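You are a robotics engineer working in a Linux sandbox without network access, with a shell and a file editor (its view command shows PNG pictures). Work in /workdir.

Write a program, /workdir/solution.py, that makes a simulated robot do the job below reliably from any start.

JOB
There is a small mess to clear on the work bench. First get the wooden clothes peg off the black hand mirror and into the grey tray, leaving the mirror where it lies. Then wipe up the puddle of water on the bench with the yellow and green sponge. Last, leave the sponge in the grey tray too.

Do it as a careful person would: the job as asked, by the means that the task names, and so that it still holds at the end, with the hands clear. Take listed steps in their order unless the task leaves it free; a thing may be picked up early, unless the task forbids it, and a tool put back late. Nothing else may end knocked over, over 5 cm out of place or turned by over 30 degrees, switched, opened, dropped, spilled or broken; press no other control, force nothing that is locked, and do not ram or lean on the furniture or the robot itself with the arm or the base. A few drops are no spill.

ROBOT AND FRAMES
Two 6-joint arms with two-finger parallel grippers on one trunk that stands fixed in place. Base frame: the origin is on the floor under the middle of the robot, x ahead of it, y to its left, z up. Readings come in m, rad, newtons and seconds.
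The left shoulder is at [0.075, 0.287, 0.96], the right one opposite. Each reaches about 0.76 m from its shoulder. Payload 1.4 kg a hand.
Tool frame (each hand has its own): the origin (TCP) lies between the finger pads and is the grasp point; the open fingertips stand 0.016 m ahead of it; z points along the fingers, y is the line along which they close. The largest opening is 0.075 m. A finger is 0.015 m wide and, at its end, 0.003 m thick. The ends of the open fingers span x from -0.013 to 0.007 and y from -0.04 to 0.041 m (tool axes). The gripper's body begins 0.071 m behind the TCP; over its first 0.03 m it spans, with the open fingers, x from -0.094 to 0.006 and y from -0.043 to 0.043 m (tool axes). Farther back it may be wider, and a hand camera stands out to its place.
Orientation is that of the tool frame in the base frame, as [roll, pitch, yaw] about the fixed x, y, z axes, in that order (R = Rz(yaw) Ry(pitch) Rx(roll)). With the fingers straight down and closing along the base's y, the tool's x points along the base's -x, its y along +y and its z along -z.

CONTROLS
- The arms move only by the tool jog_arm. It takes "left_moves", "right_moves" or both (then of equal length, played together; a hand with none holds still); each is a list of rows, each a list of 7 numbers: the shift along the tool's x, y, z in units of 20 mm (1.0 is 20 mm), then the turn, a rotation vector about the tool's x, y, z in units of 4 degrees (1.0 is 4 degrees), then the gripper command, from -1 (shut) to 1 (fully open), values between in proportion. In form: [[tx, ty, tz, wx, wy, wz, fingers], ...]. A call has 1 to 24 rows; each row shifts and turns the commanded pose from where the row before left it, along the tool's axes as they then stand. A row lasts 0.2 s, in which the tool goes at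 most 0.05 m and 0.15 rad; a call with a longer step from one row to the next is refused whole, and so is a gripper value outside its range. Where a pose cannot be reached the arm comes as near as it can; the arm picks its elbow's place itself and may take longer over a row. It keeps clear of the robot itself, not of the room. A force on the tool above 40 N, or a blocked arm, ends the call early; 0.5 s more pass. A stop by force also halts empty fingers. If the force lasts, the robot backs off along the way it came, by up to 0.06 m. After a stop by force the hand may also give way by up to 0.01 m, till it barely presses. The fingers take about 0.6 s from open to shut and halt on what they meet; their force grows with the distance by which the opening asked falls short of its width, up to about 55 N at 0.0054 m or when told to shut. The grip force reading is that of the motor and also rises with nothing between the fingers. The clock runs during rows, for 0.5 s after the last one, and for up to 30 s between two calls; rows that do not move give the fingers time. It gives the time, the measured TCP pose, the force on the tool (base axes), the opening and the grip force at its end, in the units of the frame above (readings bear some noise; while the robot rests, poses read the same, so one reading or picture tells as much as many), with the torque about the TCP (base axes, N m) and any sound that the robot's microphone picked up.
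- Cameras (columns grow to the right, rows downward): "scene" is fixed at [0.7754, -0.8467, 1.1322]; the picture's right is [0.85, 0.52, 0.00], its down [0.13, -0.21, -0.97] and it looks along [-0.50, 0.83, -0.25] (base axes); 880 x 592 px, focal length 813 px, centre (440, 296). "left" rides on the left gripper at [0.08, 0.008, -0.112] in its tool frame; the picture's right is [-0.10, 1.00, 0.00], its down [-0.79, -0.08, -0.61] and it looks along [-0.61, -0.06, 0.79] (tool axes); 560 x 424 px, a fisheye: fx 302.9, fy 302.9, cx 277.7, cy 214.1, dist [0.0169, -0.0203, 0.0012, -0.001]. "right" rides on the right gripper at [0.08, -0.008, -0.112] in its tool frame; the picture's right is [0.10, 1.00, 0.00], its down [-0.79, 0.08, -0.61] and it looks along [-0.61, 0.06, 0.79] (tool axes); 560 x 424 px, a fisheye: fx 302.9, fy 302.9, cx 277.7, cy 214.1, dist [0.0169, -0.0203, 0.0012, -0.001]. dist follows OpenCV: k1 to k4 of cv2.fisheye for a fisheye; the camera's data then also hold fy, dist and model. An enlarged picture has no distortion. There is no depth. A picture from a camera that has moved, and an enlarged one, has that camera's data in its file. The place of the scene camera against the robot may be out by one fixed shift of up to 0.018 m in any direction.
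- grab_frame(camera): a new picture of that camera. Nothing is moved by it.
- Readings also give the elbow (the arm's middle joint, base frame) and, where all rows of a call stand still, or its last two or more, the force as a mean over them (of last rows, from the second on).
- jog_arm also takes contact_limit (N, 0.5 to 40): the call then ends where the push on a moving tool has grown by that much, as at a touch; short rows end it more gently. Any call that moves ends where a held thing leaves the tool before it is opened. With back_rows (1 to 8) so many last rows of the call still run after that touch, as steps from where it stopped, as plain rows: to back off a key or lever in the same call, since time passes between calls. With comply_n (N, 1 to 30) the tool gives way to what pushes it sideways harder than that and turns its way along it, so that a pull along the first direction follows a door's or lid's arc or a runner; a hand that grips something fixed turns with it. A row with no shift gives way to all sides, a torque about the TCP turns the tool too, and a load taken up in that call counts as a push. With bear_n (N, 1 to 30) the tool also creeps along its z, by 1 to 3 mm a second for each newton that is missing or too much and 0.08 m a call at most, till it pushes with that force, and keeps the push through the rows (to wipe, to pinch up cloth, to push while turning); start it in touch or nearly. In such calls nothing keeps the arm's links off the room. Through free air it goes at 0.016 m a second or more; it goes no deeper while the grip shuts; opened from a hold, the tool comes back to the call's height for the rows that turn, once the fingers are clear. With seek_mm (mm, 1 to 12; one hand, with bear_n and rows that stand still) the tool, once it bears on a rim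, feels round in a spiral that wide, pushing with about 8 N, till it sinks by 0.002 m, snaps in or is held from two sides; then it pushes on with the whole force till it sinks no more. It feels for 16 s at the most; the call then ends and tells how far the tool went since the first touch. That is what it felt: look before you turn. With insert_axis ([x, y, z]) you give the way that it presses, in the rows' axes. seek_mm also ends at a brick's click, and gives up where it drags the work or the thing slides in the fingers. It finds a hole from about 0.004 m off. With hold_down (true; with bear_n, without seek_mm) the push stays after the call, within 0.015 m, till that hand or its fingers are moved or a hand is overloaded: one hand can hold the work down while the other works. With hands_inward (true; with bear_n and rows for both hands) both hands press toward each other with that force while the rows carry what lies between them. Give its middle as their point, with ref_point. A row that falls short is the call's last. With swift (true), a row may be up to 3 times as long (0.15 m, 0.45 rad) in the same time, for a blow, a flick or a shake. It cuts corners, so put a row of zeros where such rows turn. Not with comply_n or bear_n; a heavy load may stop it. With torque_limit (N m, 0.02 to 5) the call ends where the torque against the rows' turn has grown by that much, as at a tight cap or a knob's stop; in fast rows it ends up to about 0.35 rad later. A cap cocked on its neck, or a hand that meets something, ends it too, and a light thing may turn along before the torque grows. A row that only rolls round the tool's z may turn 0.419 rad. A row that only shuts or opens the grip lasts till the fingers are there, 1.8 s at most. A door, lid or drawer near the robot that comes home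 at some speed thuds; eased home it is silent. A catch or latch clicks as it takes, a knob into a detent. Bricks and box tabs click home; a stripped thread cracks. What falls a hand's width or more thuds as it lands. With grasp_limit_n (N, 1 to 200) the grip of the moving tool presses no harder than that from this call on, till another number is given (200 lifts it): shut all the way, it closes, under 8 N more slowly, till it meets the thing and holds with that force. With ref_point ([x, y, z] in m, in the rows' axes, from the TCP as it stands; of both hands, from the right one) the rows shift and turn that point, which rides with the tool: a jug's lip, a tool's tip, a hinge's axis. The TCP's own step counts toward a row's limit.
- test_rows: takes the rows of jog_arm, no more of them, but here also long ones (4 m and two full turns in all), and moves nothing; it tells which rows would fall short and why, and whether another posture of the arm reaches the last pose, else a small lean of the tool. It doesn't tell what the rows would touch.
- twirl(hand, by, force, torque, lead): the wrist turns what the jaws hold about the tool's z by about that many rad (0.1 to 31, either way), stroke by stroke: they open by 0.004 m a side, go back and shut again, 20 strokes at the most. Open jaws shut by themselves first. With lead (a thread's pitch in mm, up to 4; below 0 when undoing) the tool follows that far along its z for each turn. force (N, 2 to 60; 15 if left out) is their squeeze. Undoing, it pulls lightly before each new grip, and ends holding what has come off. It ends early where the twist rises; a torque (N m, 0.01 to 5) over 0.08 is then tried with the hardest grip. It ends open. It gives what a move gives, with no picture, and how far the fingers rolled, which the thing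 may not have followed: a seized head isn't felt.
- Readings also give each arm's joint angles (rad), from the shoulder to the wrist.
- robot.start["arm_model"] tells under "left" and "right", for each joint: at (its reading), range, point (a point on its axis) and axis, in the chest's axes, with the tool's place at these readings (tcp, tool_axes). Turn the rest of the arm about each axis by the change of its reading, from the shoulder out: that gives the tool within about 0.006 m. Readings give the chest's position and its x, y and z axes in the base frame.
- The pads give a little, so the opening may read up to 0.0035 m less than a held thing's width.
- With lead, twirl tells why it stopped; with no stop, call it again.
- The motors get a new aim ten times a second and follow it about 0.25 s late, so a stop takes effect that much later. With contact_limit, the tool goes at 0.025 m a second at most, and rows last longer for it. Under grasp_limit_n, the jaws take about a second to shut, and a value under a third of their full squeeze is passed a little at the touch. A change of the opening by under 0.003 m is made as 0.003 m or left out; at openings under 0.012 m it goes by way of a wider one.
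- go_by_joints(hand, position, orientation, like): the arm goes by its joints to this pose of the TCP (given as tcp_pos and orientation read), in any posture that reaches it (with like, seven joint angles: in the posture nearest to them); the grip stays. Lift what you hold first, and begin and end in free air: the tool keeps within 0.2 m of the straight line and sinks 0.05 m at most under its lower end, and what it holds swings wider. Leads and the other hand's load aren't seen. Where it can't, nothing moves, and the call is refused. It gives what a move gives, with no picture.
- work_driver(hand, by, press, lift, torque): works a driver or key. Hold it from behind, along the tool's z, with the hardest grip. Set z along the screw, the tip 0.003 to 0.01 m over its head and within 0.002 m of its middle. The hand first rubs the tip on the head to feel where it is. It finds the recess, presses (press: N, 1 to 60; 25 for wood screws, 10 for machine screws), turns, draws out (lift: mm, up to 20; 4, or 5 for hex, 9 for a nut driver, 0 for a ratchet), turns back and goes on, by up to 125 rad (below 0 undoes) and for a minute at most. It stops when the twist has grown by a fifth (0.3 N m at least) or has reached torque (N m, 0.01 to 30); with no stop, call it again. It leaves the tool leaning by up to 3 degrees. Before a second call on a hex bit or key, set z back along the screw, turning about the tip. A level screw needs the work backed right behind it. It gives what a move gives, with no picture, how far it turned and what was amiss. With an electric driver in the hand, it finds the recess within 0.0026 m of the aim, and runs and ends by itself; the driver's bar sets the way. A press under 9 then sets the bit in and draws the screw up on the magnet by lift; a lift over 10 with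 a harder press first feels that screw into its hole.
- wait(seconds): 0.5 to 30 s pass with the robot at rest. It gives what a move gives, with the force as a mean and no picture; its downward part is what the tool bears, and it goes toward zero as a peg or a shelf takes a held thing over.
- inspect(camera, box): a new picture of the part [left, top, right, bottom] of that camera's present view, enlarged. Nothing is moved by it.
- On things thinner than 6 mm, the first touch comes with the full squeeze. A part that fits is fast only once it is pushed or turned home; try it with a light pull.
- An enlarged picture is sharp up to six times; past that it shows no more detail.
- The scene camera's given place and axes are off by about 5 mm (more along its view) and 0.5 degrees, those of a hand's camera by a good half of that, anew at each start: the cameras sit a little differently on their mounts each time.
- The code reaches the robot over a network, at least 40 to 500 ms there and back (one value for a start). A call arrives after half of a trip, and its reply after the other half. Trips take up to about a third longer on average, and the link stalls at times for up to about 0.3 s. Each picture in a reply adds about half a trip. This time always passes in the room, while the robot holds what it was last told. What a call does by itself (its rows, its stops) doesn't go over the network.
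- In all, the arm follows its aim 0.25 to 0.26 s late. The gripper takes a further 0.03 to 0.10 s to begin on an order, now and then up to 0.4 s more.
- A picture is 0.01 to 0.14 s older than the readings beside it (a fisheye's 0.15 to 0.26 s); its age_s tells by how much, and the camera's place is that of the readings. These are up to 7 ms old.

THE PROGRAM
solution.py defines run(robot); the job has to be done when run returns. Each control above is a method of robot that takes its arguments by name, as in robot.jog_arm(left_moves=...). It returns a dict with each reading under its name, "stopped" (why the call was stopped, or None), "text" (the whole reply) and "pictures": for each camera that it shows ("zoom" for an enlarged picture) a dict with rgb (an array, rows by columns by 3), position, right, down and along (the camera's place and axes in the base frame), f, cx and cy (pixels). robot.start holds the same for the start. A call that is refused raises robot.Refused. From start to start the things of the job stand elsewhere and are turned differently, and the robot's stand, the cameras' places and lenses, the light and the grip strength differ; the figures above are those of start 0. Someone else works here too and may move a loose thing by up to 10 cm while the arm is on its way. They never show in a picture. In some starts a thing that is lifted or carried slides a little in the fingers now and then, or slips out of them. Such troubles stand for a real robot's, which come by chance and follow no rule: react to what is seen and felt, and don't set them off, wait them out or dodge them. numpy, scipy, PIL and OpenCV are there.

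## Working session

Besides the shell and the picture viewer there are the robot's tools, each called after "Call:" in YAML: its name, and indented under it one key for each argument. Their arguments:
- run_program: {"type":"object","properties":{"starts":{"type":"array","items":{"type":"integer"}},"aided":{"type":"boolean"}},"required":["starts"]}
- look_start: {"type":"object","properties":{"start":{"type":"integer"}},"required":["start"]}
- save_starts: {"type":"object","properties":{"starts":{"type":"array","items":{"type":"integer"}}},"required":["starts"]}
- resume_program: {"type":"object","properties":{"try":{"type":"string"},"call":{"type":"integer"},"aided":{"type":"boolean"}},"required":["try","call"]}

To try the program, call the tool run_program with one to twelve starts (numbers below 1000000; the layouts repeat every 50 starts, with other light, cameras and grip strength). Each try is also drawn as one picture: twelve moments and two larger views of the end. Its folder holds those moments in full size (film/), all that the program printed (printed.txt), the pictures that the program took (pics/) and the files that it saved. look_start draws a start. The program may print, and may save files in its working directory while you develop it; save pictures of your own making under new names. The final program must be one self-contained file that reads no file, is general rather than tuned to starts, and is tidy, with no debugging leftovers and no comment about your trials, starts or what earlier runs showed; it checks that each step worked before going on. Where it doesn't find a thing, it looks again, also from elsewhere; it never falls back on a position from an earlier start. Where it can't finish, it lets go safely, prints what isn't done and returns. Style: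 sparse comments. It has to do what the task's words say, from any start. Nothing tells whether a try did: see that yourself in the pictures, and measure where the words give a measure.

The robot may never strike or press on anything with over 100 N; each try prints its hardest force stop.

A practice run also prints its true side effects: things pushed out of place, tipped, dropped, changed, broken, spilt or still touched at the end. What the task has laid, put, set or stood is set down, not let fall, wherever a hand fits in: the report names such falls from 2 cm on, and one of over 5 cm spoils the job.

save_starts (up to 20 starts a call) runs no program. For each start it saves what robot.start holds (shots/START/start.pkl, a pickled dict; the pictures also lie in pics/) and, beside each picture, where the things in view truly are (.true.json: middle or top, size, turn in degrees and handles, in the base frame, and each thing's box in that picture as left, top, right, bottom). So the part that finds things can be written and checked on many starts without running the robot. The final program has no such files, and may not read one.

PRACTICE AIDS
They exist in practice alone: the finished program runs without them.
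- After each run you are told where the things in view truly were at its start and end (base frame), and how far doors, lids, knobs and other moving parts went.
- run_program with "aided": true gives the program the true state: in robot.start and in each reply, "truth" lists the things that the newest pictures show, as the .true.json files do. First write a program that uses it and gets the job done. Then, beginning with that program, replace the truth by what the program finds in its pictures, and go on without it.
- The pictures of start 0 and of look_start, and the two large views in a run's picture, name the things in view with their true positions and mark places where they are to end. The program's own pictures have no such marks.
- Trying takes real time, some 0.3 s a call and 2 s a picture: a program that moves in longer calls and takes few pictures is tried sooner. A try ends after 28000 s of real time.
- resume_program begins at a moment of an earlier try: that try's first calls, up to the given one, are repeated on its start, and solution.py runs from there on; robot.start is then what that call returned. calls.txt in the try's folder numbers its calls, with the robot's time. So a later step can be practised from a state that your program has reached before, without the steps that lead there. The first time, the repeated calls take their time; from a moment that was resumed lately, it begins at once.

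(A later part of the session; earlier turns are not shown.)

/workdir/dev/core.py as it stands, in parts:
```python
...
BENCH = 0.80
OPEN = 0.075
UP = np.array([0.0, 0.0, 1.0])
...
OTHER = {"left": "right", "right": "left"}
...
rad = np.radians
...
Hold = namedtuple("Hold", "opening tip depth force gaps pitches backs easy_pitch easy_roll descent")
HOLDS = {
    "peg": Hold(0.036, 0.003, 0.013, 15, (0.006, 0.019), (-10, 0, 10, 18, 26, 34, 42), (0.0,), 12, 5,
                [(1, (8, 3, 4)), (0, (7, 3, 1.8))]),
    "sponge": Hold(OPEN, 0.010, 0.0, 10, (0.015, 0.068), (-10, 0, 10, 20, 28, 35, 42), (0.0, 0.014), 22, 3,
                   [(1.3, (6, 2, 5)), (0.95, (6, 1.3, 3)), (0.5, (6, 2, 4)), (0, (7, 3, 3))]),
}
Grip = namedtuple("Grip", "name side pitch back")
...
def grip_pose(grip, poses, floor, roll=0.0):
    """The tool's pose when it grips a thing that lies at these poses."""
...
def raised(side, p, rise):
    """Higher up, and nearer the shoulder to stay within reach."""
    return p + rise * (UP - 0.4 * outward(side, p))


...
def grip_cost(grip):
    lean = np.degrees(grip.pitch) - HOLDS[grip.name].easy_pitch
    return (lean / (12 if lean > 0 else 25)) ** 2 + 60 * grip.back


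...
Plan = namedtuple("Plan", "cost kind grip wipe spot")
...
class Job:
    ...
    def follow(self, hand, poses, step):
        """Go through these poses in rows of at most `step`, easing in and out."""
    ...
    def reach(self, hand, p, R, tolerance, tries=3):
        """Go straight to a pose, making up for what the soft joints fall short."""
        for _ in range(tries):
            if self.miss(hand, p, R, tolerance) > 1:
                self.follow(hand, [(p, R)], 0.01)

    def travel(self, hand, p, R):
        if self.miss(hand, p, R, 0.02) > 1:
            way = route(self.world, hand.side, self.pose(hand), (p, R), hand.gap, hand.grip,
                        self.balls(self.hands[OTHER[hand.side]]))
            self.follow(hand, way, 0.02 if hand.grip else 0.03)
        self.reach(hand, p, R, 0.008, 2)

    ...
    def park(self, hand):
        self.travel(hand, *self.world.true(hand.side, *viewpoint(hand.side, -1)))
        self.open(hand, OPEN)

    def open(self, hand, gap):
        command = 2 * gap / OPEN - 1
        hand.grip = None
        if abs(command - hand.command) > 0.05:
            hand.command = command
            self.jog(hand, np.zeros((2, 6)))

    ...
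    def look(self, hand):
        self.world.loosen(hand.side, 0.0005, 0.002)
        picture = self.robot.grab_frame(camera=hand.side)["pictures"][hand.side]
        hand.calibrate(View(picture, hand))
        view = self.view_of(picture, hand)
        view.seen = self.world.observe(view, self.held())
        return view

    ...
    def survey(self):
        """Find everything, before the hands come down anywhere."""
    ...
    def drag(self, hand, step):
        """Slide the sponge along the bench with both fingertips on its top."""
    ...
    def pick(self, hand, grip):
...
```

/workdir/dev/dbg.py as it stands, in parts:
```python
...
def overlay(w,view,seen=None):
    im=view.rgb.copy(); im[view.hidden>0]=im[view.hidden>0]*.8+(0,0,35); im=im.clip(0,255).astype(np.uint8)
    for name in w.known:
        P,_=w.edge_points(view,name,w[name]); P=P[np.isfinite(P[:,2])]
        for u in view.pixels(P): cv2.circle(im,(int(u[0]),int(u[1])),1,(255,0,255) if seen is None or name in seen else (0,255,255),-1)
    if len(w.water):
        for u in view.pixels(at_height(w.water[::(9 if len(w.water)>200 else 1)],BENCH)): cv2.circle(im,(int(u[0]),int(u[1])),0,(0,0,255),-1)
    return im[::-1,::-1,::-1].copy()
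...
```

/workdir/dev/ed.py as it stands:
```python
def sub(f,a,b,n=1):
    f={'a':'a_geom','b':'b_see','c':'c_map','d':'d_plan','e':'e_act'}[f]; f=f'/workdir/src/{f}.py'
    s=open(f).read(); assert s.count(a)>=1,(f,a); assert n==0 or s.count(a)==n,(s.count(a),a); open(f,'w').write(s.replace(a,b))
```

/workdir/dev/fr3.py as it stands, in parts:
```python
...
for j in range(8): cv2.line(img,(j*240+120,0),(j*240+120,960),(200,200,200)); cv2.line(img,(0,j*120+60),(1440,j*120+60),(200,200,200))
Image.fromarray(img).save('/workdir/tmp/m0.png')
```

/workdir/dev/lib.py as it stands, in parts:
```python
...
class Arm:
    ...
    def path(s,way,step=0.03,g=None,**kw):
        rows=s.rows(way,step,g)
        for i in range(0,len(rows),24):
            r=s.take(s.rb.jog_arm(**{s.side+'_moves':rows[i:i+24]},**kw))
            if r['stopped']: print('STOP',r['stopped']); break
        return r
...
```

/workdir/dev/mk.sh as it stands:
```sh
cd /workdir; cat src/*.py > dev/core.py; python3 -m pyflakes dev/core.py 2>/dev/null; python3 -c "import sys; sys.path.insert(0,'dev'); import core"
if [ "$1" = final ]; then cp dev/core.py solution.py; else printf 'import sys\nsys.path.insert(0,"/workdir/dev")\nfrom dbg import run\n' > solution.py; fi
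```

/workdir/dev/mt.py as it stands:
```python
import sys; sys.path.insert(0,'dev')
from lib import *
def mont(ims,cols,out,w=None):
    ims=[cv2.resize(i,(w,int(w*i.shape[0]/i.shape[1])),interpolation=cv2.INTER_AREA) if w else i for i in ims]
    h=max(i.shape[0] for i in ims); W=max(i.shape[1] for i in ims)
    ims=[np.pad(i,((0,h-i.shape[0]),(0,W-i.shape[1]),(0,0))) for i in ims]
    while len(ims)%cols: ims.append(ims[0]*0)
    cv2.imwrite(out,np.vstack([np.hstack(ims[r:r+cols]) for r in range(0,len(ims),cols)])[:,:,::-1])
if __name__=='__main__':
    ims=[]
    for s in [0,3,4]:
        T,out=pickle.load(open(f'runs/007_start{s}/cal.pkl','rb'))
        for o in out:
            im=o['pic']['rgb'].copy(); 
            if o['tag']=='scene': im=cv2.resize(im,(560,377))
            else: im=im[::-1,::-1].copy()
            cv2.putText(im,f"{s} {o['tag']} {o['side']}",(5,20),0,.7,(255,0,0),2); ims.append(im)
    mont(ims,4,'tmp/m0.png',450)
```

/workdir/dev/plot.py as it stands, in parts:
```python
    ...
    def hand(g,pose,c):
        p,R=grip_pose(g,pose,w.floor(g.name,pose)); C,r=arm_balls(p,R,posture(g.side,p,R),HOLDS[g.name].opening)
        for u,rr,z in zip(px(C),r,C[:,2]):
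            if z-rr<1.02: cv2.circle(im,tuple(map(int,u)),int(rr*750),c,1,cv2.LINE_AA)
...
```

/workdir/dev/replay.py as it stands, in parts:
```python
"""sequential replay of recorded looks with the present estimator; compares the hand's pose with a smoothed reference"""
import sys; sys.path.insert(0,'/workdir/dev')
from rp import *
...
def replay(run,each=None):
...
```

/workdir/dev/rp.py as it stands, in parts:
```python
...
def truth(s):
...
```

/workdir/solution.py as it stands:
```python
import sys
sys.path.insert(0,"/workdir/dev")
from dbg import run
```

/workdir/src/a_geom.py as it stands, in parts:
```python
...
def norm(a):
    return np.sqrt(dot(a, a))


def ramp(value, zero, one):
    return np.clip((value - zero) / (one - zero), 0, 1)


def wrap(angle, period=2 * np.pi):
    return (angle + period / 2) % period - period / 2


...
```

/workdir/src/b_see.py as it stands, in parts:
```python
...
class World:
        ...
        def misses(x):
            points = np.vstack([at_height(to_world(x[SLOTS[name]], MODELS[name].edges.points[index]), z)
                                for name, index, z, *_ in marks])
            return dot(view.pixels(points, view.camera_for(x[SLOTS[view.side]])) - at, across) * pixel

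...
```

```bash
cd /workdir; grep -A1 MOVED runs/015_*/log.txt | grep look | cut -c1-150; cat > dev/rv.py <<'E'
import sys; sys.path.insert(0,'/workdir/dev')
from replay import *
from dbg import overlay
from mt import mont
ims=[]
for a in sys.argv[2:]:
    run,ks=a.split(':'); ks=[int(k) for k in ks.split(',')]
    def each(i,j,v,seen,wb,d):
        if i in ks:
            im=overlay(j.world,v,seen)[:,:,::-1].copy(); cv2.putText(im,f'{run} {i} '+''.join(f'{n[0]}{x:.1f}' for n,x in v.fits.items()),(5,130),0,.6,(255,255,0),2); ims.append(im[110:])
    for r in replay(run,each):
        if r['i'] in ks: print(run,r['i'],np.round(r['fix']*np.repeat([1000,57.3],3),1),'old',np.round(r['old']*np.repeat([1000,57.3],3),1),'peg',r['peg'])
mont(ims,int(sys.argv[1]),'/workdir/tmp/m0.png',560)
E
python3 dev/rv.py 3 015_start27:8,9 015_start28:8,9 015_start64:26,27,28 015_start75:30,31
```

```text
runs/015_start27/log.txt-   68  look 9 r t0.9 s0.6 p0.9 fix [ 7.  2. -9.] [-3.3 -1.6  1.4] tcp [0.41  0.189 0.873] sp [0.616 0.056 3.045] peg [0.441 0
runs/015_start28/log.txt-   66  look 9 r t0.9 p0.8 fix [ 10. -11. -20.] [-5.7  0.2 -2. ] tcp [0.377 0.212 0.869] sp [0.588 0.079 0.358] peg [0.393 0.2
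runs/015_start28/log.txt-  159  look 21 r f0.9 m1.0 fix [ -6. -14.  -9.] [-0.7  2.8  0.4] tcp [ 0.304 -0.374  1.064] sp [0.497 0.281 0.332] peg [0.393
runs/015_start64/log.txt-  220  look 24 l t0.6 p0.8 fix [ 27. -14.  -4.] [-1.6  1.7  4.3] tcp [0.501 0.329 0.864] sp [ 0.478  0.338 -1.391] peg [0.435
runs/015_start64/log.txt-  223  look 25 r f0.9 t0.9 m0.9 p0.9 fix [-9. 11. -1.] [ 0.7 -0.  -1.5] tcp [ 0.302 -0.35   1.074] sp [ 0.487  0.338 -1.386] 
runs/015_start75/log.txt-  243  look 31 r f0.7 t0.9 m0.9 p0.8 fix [-4.  5. -5.] [ 1.8  1.4 -3.1] tcp [ 0.304 -0.354  1.065] sp [0.555 0.156 0.255] peg
015_start27 8 [11.6 -5.9 -7.3 -3.2 -1.6  1.2] old [ 8.9  0.3 -7.5 -3.4 -1.5  1.5] peg [0.4135 0.1859 0.9747]
015_start27 9 [10.3 -4.7 -8.5 -3.2 -1.6  1.3] old [ 7.2  1.8 -8.8 -3.3 -1.6  1.4] peg [0.4445 0.2277 0.9531]
015_start28 8 [ 15.1 -20.3 -18.1  -5.7   0.1  -0.7] old [ 11.8 -12.8 -17.8  -5.9   0.2  -1.8] peg [0.3734 0.2059 1.3381]
015_start28 9 [ 13.8 -18.8 -19.9  -5.6   0.3  -0.8] old [ 10.1 -11.  -20.1  -5.7   0.2  -2. ] peg [0.3956 0.2508 1.3567]
015_start64 26 [ 6.2  3.4  1.3  0.2 -1.6  4.1] old [21.2 -8.3 -4.2 -2.2  1.1  4.2] peg [0.4157 0.3233 1.2109]
015_start64 27 [ -0.5 -12.8   0.4  -4.7  -2.8   4. ] old [-2.6 -9.3 -8.5 -4.8 -4.1  3.5] peg [0.4171 0.3234 1.2079]
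015_start64 28 [ -1.2 -12.3  -0.1  -4.8  -3.    4. ] old [-3.9 -6.9 -7.1 -4.9 -4.   3.5] peg [0.4169 0.3227 1.2059]
015_start75 30 [ 0.8 -5.2 -0.  -1.4 -2.1  0.9] old [ 0.8 -7.4 -0.6 -1.1 -1.5  1.3] peg [0.4424 0.155  1.3284]
015_start75 31 [-2.7  2.  -3.   2.   2.  -3.3] old [-4.2  5.1 -4.6  1.8  1.4 -3.1] peg [0.4352 0.1268 1.3385]
```

View /workdir/tmp/m0.png

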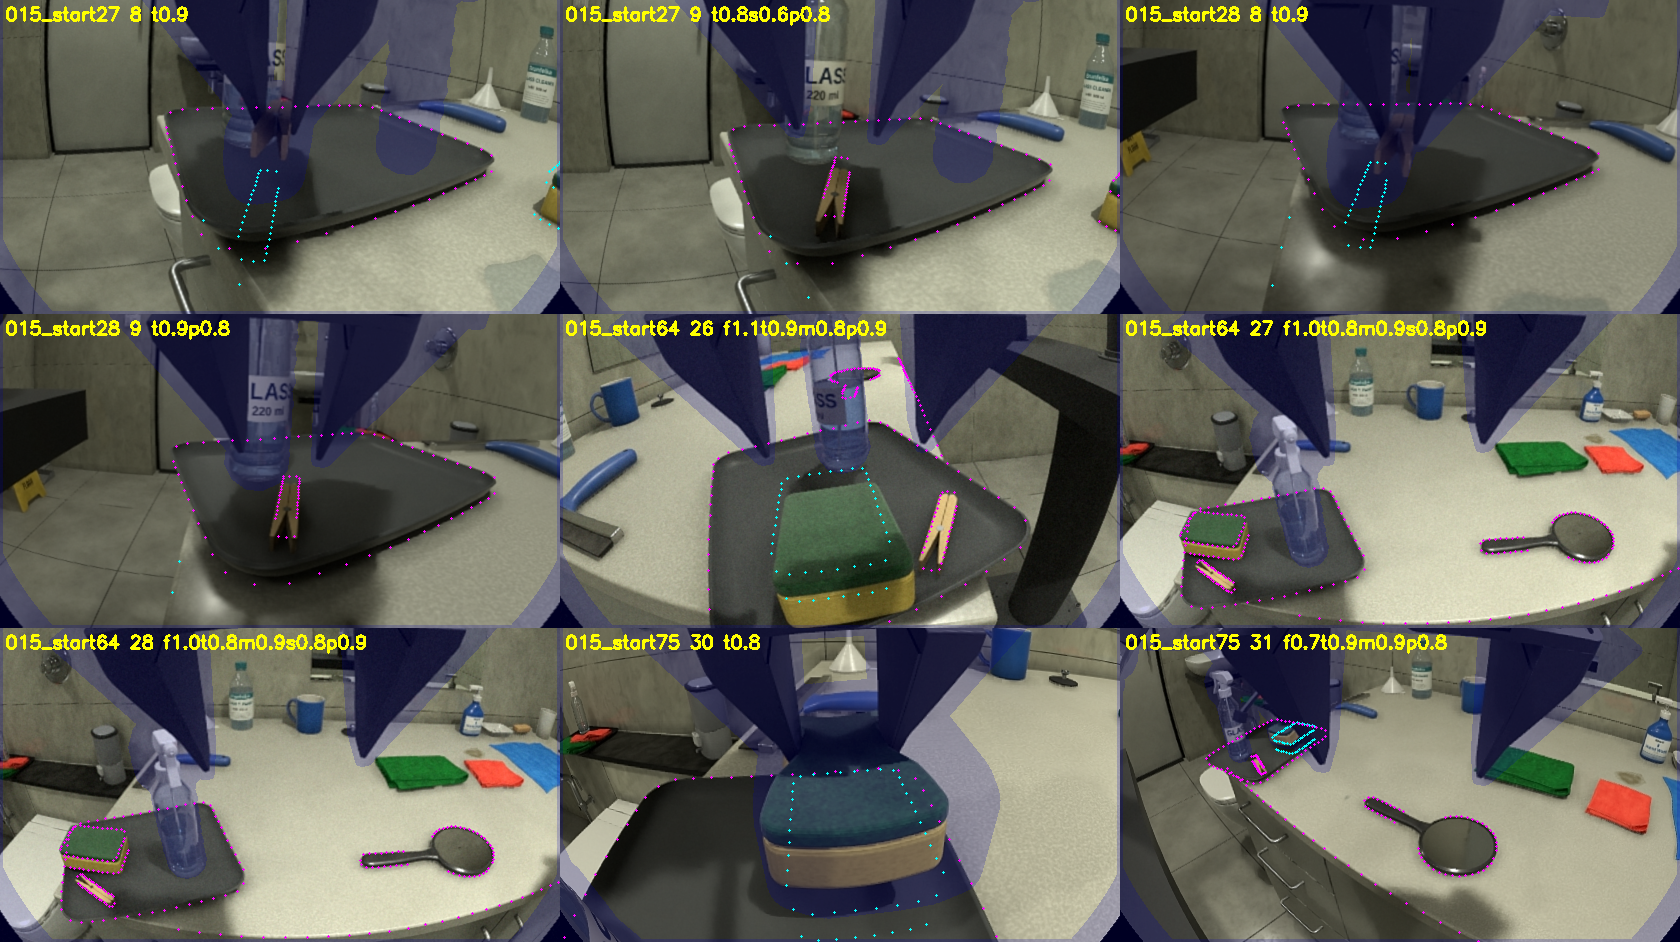

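```bash
cd /workdir; python3 - <<'E'
import sys,re; sys.path.insert(0,'dev')
from rp import *
out=[]
for d in sorted(glob.glob('runs/01[1345]_start*')):
    s=int(d.split('start')[1]); T=truth(s); lk=[x for x in open(d+'/log.txt') if ' look 4 ' in x][0]
    g=lambda k:np.array(re.search(k+r' \[(.*?)\]',lk)[1].split(),float)
    e=(g('sp')-T['sponge']); ep=g('peg')-T['peg']
    out.append(f"{s}:{norm(e[:2])*1000:.0f}/{np.degrees(wrap(e[2],np.pi)):.0f}/{norm(ep[:2])*1000:.0f}")
print(' '.join(out))
E
cat runs/015_start24/calls.txt | head -5; cat dev/drag.py | head -40
```

```text
29:9/0/9 5:9/0/7 6:17/-1/13 7:14/1/12 8:13/-0/15 9:9/2/11 10:3/-0/1 11:9/1/7 12:5/1/6 13:6/0/4 29:9/-0/9 6:15/-1/12 14:6/-2/4 15:9/-0/6 16:12/-0/9 17:12/1/10 18:13/-1/11 19:12/-1/6 20:12/1/11 21:9/-0/8 22:5/0/10 23:17/0/14 24:16/-1/13 25:10/0/9 22:5/-0/10 24:16/-1/15 26:12/1/11 27:8/0/4 28:10/0/8 64:6/-1/4 70:14/1/12 75:7/0/6
1 1.6 s jog_arm
2 2.8 s wait
3 4.7 s jog_arm
4 5.9 s wait
5 7.4 s jog_arm
import sys; sys.path.insert(0,'/workdir/dev')
import dbg,core; from core import *
def work(j):
    j.survey(); w=j.world
    h=j.hands['left']
    for depth,turn,L in ((.010,.45,.05),(.016,0,.04)):
        s=vec(*w['sponge'][:2],BENCH+.032); out=outward('left',s); yaw=np.arctan2(out[1],out[0]); R=attitude(yaw,rad(45))
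        tip=R@np.array([.005,0,.016]); p=s+.008*out-tip
        j.open(h,.036); j.travel(h,p+.04*UP-.015*out,R); j.look(h)
        s=vec(*w['sponge'][:2],BENCH+.032); p=s+.008*out-tip; j.reach(h,p+.008*UP,R,.003); j.look(h); a=w['sponge']
        R2=attitude(yaw+turn,rad(45)); e=p+tip-L*out-R2@np.array([.005,0,.016])
        j.follow(h,[(p-depth*UP,R)],.005); j.robot.grab_frame(camera='left')
        j.follow(h,[(e-depth*UP,R2)],.005); j.robot.grab_frame(camera='left')
        j.follow(h,[(e+.035*UP,R2)],.01); j.look(h); print('drag',depth,a,w['sponge']-a)
def run(robot):
    Job.work=work; dbg.run(robot)
```

```bash
cd /workdir; python3 - <<'E'
import sys; sys.path.insert(0,'dev')
from ed import sub
sub('b','''np.abs(misses(state)) < sigma,''','''np.abs(misses(state)) < sigma.clip(0.003),''')
E
bash dev/mk.sh; cat > dev/touch.py <<'E'
import sys; sys.path.insert(0,'/workdir/dev')
import dbg,core; from core import *
def work(j):
    j.survey(); w=j.world
    for side,pitches in (('left',(42,34)),('right',(0,10,26))):
        h=j.hands[side]; j.park(j.hands[OTHER[side]]); res=[]
        for pitch in pitches:
            pose=w['mirror']*(1,1,0)+((-.04,.02,rad(-70)) if side=='left' else (-.04,.02,rad(70)))
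            p,R=grip_pose(Grip('peg',side,rad(pitch),0.),pose,BENCH); p=p-HOLDS['peg'].tip*UP
            j.travel(h,raised(side,p,.04),R); j.open(h,.02); j.look(h); j.reach(h,p+.012*UP,R,.003); j.look(h)
            zs=[]
            for d in (.004,.008):
                j.follow(h,[(p-d*UP,R)],.005); j.look(h); zs.append(round((j.pose(h)[0][2]-p[2])*1000,1))
            j.follow(h,[(raised(side,p,.04),R)],.01); res.append((pitch,*map(float,zs)))
        print(side,res)
def run(robot):
    Job.work=work; dbg.run(robot)
E
printf 'import sys\nsys.path.insert(0,"/workdir/dev")\nfrom touch import run\n' > solution.py
```

```text
(no output)
```

Call:
run_program:
  starts: [22,24,28,56]

```text
start 22: the program ran to its end; ended at 126 s after 102 calls; force stops 0; side effects: sponge was laid on the spill, not wiped over it; picture: runs/016_start22/film.png
truly, at the start (base frame, m): clothes peg middle [0.496, -0.1, 0.817], turned -90.0 degrees; tray middle [0.511, 0.268, 0.808], turned -2.0 degrees; sponge middle [0.61, 0.111, 0.816]; hand mirror middle [0.5, -0.1, 0.806], turned -90.0 degrees; labelled spray head middle [0.454, 0.309, 0.91], turned -85.0 degrees; labelled spray trigger middle [0.452, 0.328, 0.978], turned to -0.0 degrees (shut 0.0, open 22.0); labelled spray bottle middle [0.454, 0.303, 0.886], turned -85.0 degrees; beige jaw middle [0.504, -0.096, 0.817], turned to -0.0 degrees (shut 0.0, open 16.0)
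truly, at the end (base frame, m): clothes peg middle [0.496, -0.1, 0.817], turned -90.0 degrees; tray middle [0.511, 0.268, 0.808], turned -2.0 degrees; sponge middle [0.61, 0.111, 0.816]; hand mirror middle [0.5, -0.1, 0.806], turned -90.0 degrees; beige jaw middle [0.504, -0.096, 0.817], turned to -0.0 degrees (shut 0.0, open 16.0); labelled spray trigger middle [0.452, 0.328, 0.978], turned to -0.0 degrees (shut 0.0, open 22.0); labelled spray head middle [0.454, 0.309, 0.91], turned -85.0 degrees; labelled spray bottle middle [0.454, 0.303, 0.886], turned -85.0 degrees; cleaning cloth middle [0.759, -0.188, 0.809], its own corners [[0.7, -0.09, 0.802], [0.699, -0.105, 0.807], [0.684, -0.104, 0.81], [0.709, -0.093, 0.816]], 29% lying open; top left drawer middle [0.59, 0.235, 0.667], slid to 0.0 (shut 0.0, open 0.4); left cupboard door middle [0.409, -0.108, 0.431], turned to 0.0 degrees (shut 0.0, open 95.0); cleaning cloth middle [0.739, -0.396, 0.806], its own corners [[0.686, -0.325, 0.802], [0.682, -0.335, 0.802], [0.682, -0.333, 0.806], [0.691, -0.326, 0.807]], 27% lying open
truly, parts that move: labelled spray trigger turns from 0 (shut) to 22 (open) degrees: -0 at the start, -0 to -0 on the way, -0 at the end; beige jaw turns from 0 (shut) to 16 (open) degrees: -0 at the start, -0 to -0 on the way, -0 at the end; top left drawer slides from 0 (shut) to 400 (open) mm: 0 at the start, 0 to 0 on the way, 0 at the end; left cupboard door turns from 0 (shut) to 95 (open) degrees: 0 at the start, 0 to 0 on the way, 0 at the end
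left [(42, -1.1, -2.6), (34, -1.2, -1.3)]
right [(0, 0.9, 0.3), (10, -0.0, -0.3), (26, -1.3, -1.5)]
Done: peg and sponge are in the tray, and the bench is dry.

start 24: the program ran to its end; ended at 140 s after 102 calls; force stops 0; side effects: sponge was laid on the spill, not wiped over it; picture: runs/016_start24/film.png
truly, at the start (base frame, m): clothes peg middle [0.496, -0.1, 0.817], turned -90.0 degrees; tray middle [0.487, 0.286, 0.808], turned 169.0 degrees; sponge middle [0.628, 0.016, 0.816]; hand mirror middle [0.5, -0.1, 0.806], turned -90.0 degrees; labelled spray trigger middle [0.536, 0.217, 0.978], turned to -0.0 degrees (shut 0.0, open 22.0); labelled spray head middle [0.537, 0.236, 0.91], turned 86.0 degrees; labelled spray bottle middle [0.538, 0.242, 0.886], turned 86.0 degrees; beige jaw middle [0.504, -0.096, 0.817], turned to -0.0 degrees (shut 0.0, open 16.0)
truly, at the end (base frame, m): clothes peg middle [0.496, -0.1, 0.817], turned -90.0 degrees; tray middle [0.487, 0.286, 0.808], turned 169.0 degrees; sponge middle [0.628, 0.016, 0.816]; hand mirror middle [0.5, -0.1, 0.806], turned -90.0 degrees; beige jaw middle [0.504, -0.096, 0.817], turned to -0.0 degrees (shut 0.0, open 16.0); labelled spray head middle [0.537, 0.236, 0.91], turned 86.0 degrees; labelled spray trigger middle [0.536, 0.217, 0.978], turned to -0.0 degrees (shut 0.0, open 22.0); labelled spray bottle middle [0.538, 0.242, 0.886], turned 86.0 degrees; cleaning cloth middle [0.759, -0.188, 0.809], its own corners [[0.7, -0.09, 0.802], [0.699, -0.105, 0.807], [0.684, -0.104, 0.81], [0.709, -0.093, 0.816]], 29% lying open; cleaning cloth middle [0.739, -0.396, 0.806], its own corners [[0.686, -0.325, 0.802], [0.682, -0.335, 0.802], [0.682, -0.333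, 0.806], [0.691, -0.326, 0.807]], 27% lying open
truly, parts that move: labelled spray trigger turns from 0 (shut) to 22 (open) degrees: -0 at the start, -0 to -0 on the way, -0 at the end; beige jaw turns from 0 (shut) to 16 (open) degrees: -0 at the start, -0 to -0 on the way, -0 at the end; top left drawer slides from 0 (shut) to 400 (open) mm: 0 at the start, 0 to 0 on the way, 0 at the end; left cupboard door turns from 0 (shut) to 95 (open) degrees: 0 at the start, 0 to 0 on the way, 0 at the end
left [(42, -1.4, -1.7), (34, -0.9, -1.2)]
right [(0, 0.2, -0.2), (10, -0.0, -0.1), (26, -0.7, -0.8)]
Done: peg and sponge are in the tray, and the bench is dry.

start 28: the program ran to its end; ended at 125 s after 102 calls; force stops 0; side effects: sponge was laid on the spill, not wiped over it; picture: runs/016_start28/film.png
truly, at the start (base frame, m): clothes peg middle [0.446, -0.1, 0.817], turned -90.0 degrees; tray middle [0.444, 0.308, 0.808], turned 19.0 degrees; sponge middle [0.583, 0.066, 0.816]; hand mirror middle [0.45, -0.1, 0.806], turned -90.0 degrees; labelled spray head middle [0.375, 0.325, 0.91], turned -64.0 degrees; labelled spray trigger middle [0.367, 0.342, 0.978], turned to -0.0 degrees (shut 0.0, open 22.0); labelled spray bottle middle [0.378, 0.32, 0.886], turned -64.0 degrees; beige jaw middle [0.454, -0.096, 0.817], turned to -0.0 degrees (shut 0.0, open 16.0); top left drawer middle [0.54, 0.235, 0.667], slid to 0.0 (shut 0.0, open 0.4); cleaning cloth middle [0.689, -0.396, 0.806], its own corners [[0.636, -0.325, 0.802], [0.632, -0.335, 0.802], [0.632, -0.333, 0.806], [0.641, -0.326, 0.807]], 27% lying open
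truly, at the end (base frame, m): clothes peg middle [0.446, -0.1, 0.817], turned -90.0 degrees; tray middle [0.444, 0.308, 0.808], turned 19.0 degrees; sponge middle [0.583, 0.066, 0.816]; hand mirror middle [0.45, -0.1, 0.806], turned -90.0 degrees; beige jaw middle [0.454, -0.096, 0.817], turned to -0.0 degrees (shut 0.0, open 16.0); labelled spray trigger middle [0.367, 0.342, 0.978], turned to -0.0 degrees (shut 0.0, open 22.0); labelled spray head middle [0.375, 0.325, 0.91], turned -64.0 degrees; labelled spray bottle middle [0.378, 0.32, 0.886], turned -64.0 degrees; cleaning cloth middle [0.709, -0.188, 0.809], its own corners [[0.65, -0.09, 0.802], [0.649, -0.105, 0.807], [0.634, -0.104, 0.81], [0.659, -0.093, 0.816]], 29% lying open; cleaning cloth middle [0.689, -0.396, 0.806], its own corners [[0.636, -0.325, 0.802], [0.632, -0.335, 0.802], [0.632, -0.333, 0.806], [0.641, -0.326, 0.807]], 27% lying open
truly, parts that move: labelled spray trigger turns from 0 (shut) to 22 (open) degrees: -0 at the start, -0 to -0 on the way, -0 at the end; beige jaw turns from 0 (shut) to 16 (open) degrees: -0 at the start, -0 to -0 on the way, -0 at the end; top left drawer slides from 0 (shut) to 400 (open) mm: 0 at the start, 0 to 0 on the way, 0 at the end; left cupboard door turns from 0 (shut) to 95 (open) degrees: 0 at the start, 0 to 0 on the way, 0 at the end
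left [(42, -1.2, -2.2), (34, -0.9, -1.0)]
right [(0, 1.0, 0.6), (10, 0.2, -0.0), (26, -0.4, -1.2)]
Done: peg and sponge are in the tray, and the bench is dry.

start 56: the program ran to its end; ended at 151 s after 98 calls; force stops 0; side effects: sponge was laid on the spill, not wiped over it; picture: runs/016_start56/film.png
truly, at the start (base frame, m): clothes peg middle [0.496, -0.1, 0.817], turned -90.0 degrees; tray middle [0.481, 0.351, 0.808], turned -174.0 degrees; sponge middle [0.642, 0.051, 0.816]; hand mirror middle [0.5, -0.1, 0.806], turned -90.0 degrees; labelled spray trigger middle [0.549, 0.3, 0.978], turned to -0.0 degrees (shut 0.0, open 22.0); labelled spray head middle [0.544, 0.319, 0.91], turned 103.0 degrees; labelled spray bottle middle [0.543, 0.325, 0.886], turned 103.0 degrees; beige jaw middle [0.504, -0.096, 0.817], turned to -0.0 degrees (shut 0.0, open 16.0); top left drawer middle [0.59, 0.235, 0.667], slid to 0.0 (shut 0.0, open 0.4)
truly, at the end (base frame, m): clothes peg middle [0.496, -0.1, 0.817], turned -90.0 degrees; tray middle [0.481, 0.351, 0.808], turned -174.0 degrees; sponge middle [0.642, 0.051, 0.816]; hand mirror middle [0.5, -0.1, 0.806], turned -90.0 degrees; beige jaw middle [0.504, -0.096, 0.817], turned to -0.0 degrees (shut 0.0, open 16.0); labelled spray head middle [0.544, 0.319, 0.91], turned 103.0 degrees; labelled spray trigger middle [0.549, 0.3, 0.978], turned to -0.0 degrees (shut 0.0, open 22.0); labelled spray bottle middle [0.543, 0.325, 0.886], turned 103.0 degrees; cleaning cloth middle [0.759, -0.188, 0.809], its own corners [[0.7, -0.09, 0.802], [0.699, -0.105, 0.807], [0.684, -0.104, 0.81], [0.709, -0.093, 0.816]], 29% lying open; cleaning cloth middle [0.739, -0.396, 0.806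], its own corners [[0.686, -0.325, 0.802], [0.682, -0.335, 0.802], [0.682, -0.333, 0.806], [0.691, -0.326, 0.807]], 27% lying open
truly, parts that move: labelled spray trigger turns from 0 (shut) to 22 (open) degrees: -0 at the start, -0 to -0 on the way, -0 at the end; beige jaw turns from 0 (shut) to 16 (open) degrees: -0 at the start, -0 to -0 on the way, -0 at the end; top left drawer slides from 0 (shut) to 400 (open) mm: 0 at the start, 0 to 0 on the way, 0 at the end; left cupboard door turns from 0 (shut) to 95 (open) degrees: 0 at the start, 0 to 0 on the way, 0 at the end
left [(42, -2.2, -2.3), (34, -1.3, -1.3)]
right [(0, -0.5, -0.7), (10, -0.7, -1.1), (26, -0.7, -1.0)]
Done: peg and sponge are in the tray, and the bench is dry.
```

```bash
cd /workdir; python3 - <<'E'
import sys; sys.path.insert(0,'dev')
from ed import sub
sub('d','0.006 * np.abs(np.sin(grip.pitch))','0.004 * np.abs(np.sin(grip.pitch))')
sub('d','Hold(0.036, 0.003, 0.013,','Hold(0.036, 0.0012, 0.013,')
sub('d','(0, (7, 3, 1.8))','(0, (7, 3, 1.6))')
sub('d','Hold(OPEN, 0.010,','Hold(OPEN, 0.0105,')
sub('d','''    first = {held: 0} if held else {g: pick_options(world, g)[0] + grip_cost(g) for g in grips}
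''','''    first = {held: 0} if held else {g: pick_options(world, g)[0] + grip_cost(g) + distrust(world, g) for g in grips}
''')
sub('d','''def pick_options(world, grip):''','''def distrust(world, grip):
    """The cost of trying again what has just failed, or something much like it."""
    return sum(4 * ramp(abs(grip.pitch - g.pitch), 0.5, 0) for g in world.failed if g[:2] == grip[:2])


def pick_options(world, grip):''')
sub('d','''        yield Plan(total.min(), "drag",''','''        yield Plan(total.min() + distrust(world, grip), "drag",''')
sub('b','''        self.wipes = 0
''','''        self.wipes, self.failed = 0, []
''')
sub('e','''        if step.kind == "drag":
            self.drag(self.hands[step.grip.side], step)
        else:
            self.pick(self.hands[step.grip.side], step.grip)
''','''        try:
            (self.drag if step.kind == "drag" else self.pick)(self.hands[step.grip.side], step)
        except Trouble:
            self.world.failed.append(step.grip)
            raise
''')
sub('e','''    def pick(self, hand, grip):
        world, name, hold = self.world, grip.name, HOLDS[grip.name]
''','''    def pick(self, hand, step):
        world, grip, name = self.world, step.grip, step.grip.name
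        hold = HOLDS[name]
''')
sub('e','''        hand.grip, self.deeper[name] = grip, 0.0
''','''        hand.grip, self.deeper[name], world.failed = grip, 0.0, []
''')
E
bash dev/mk.sh
```

```text
(no output)
```

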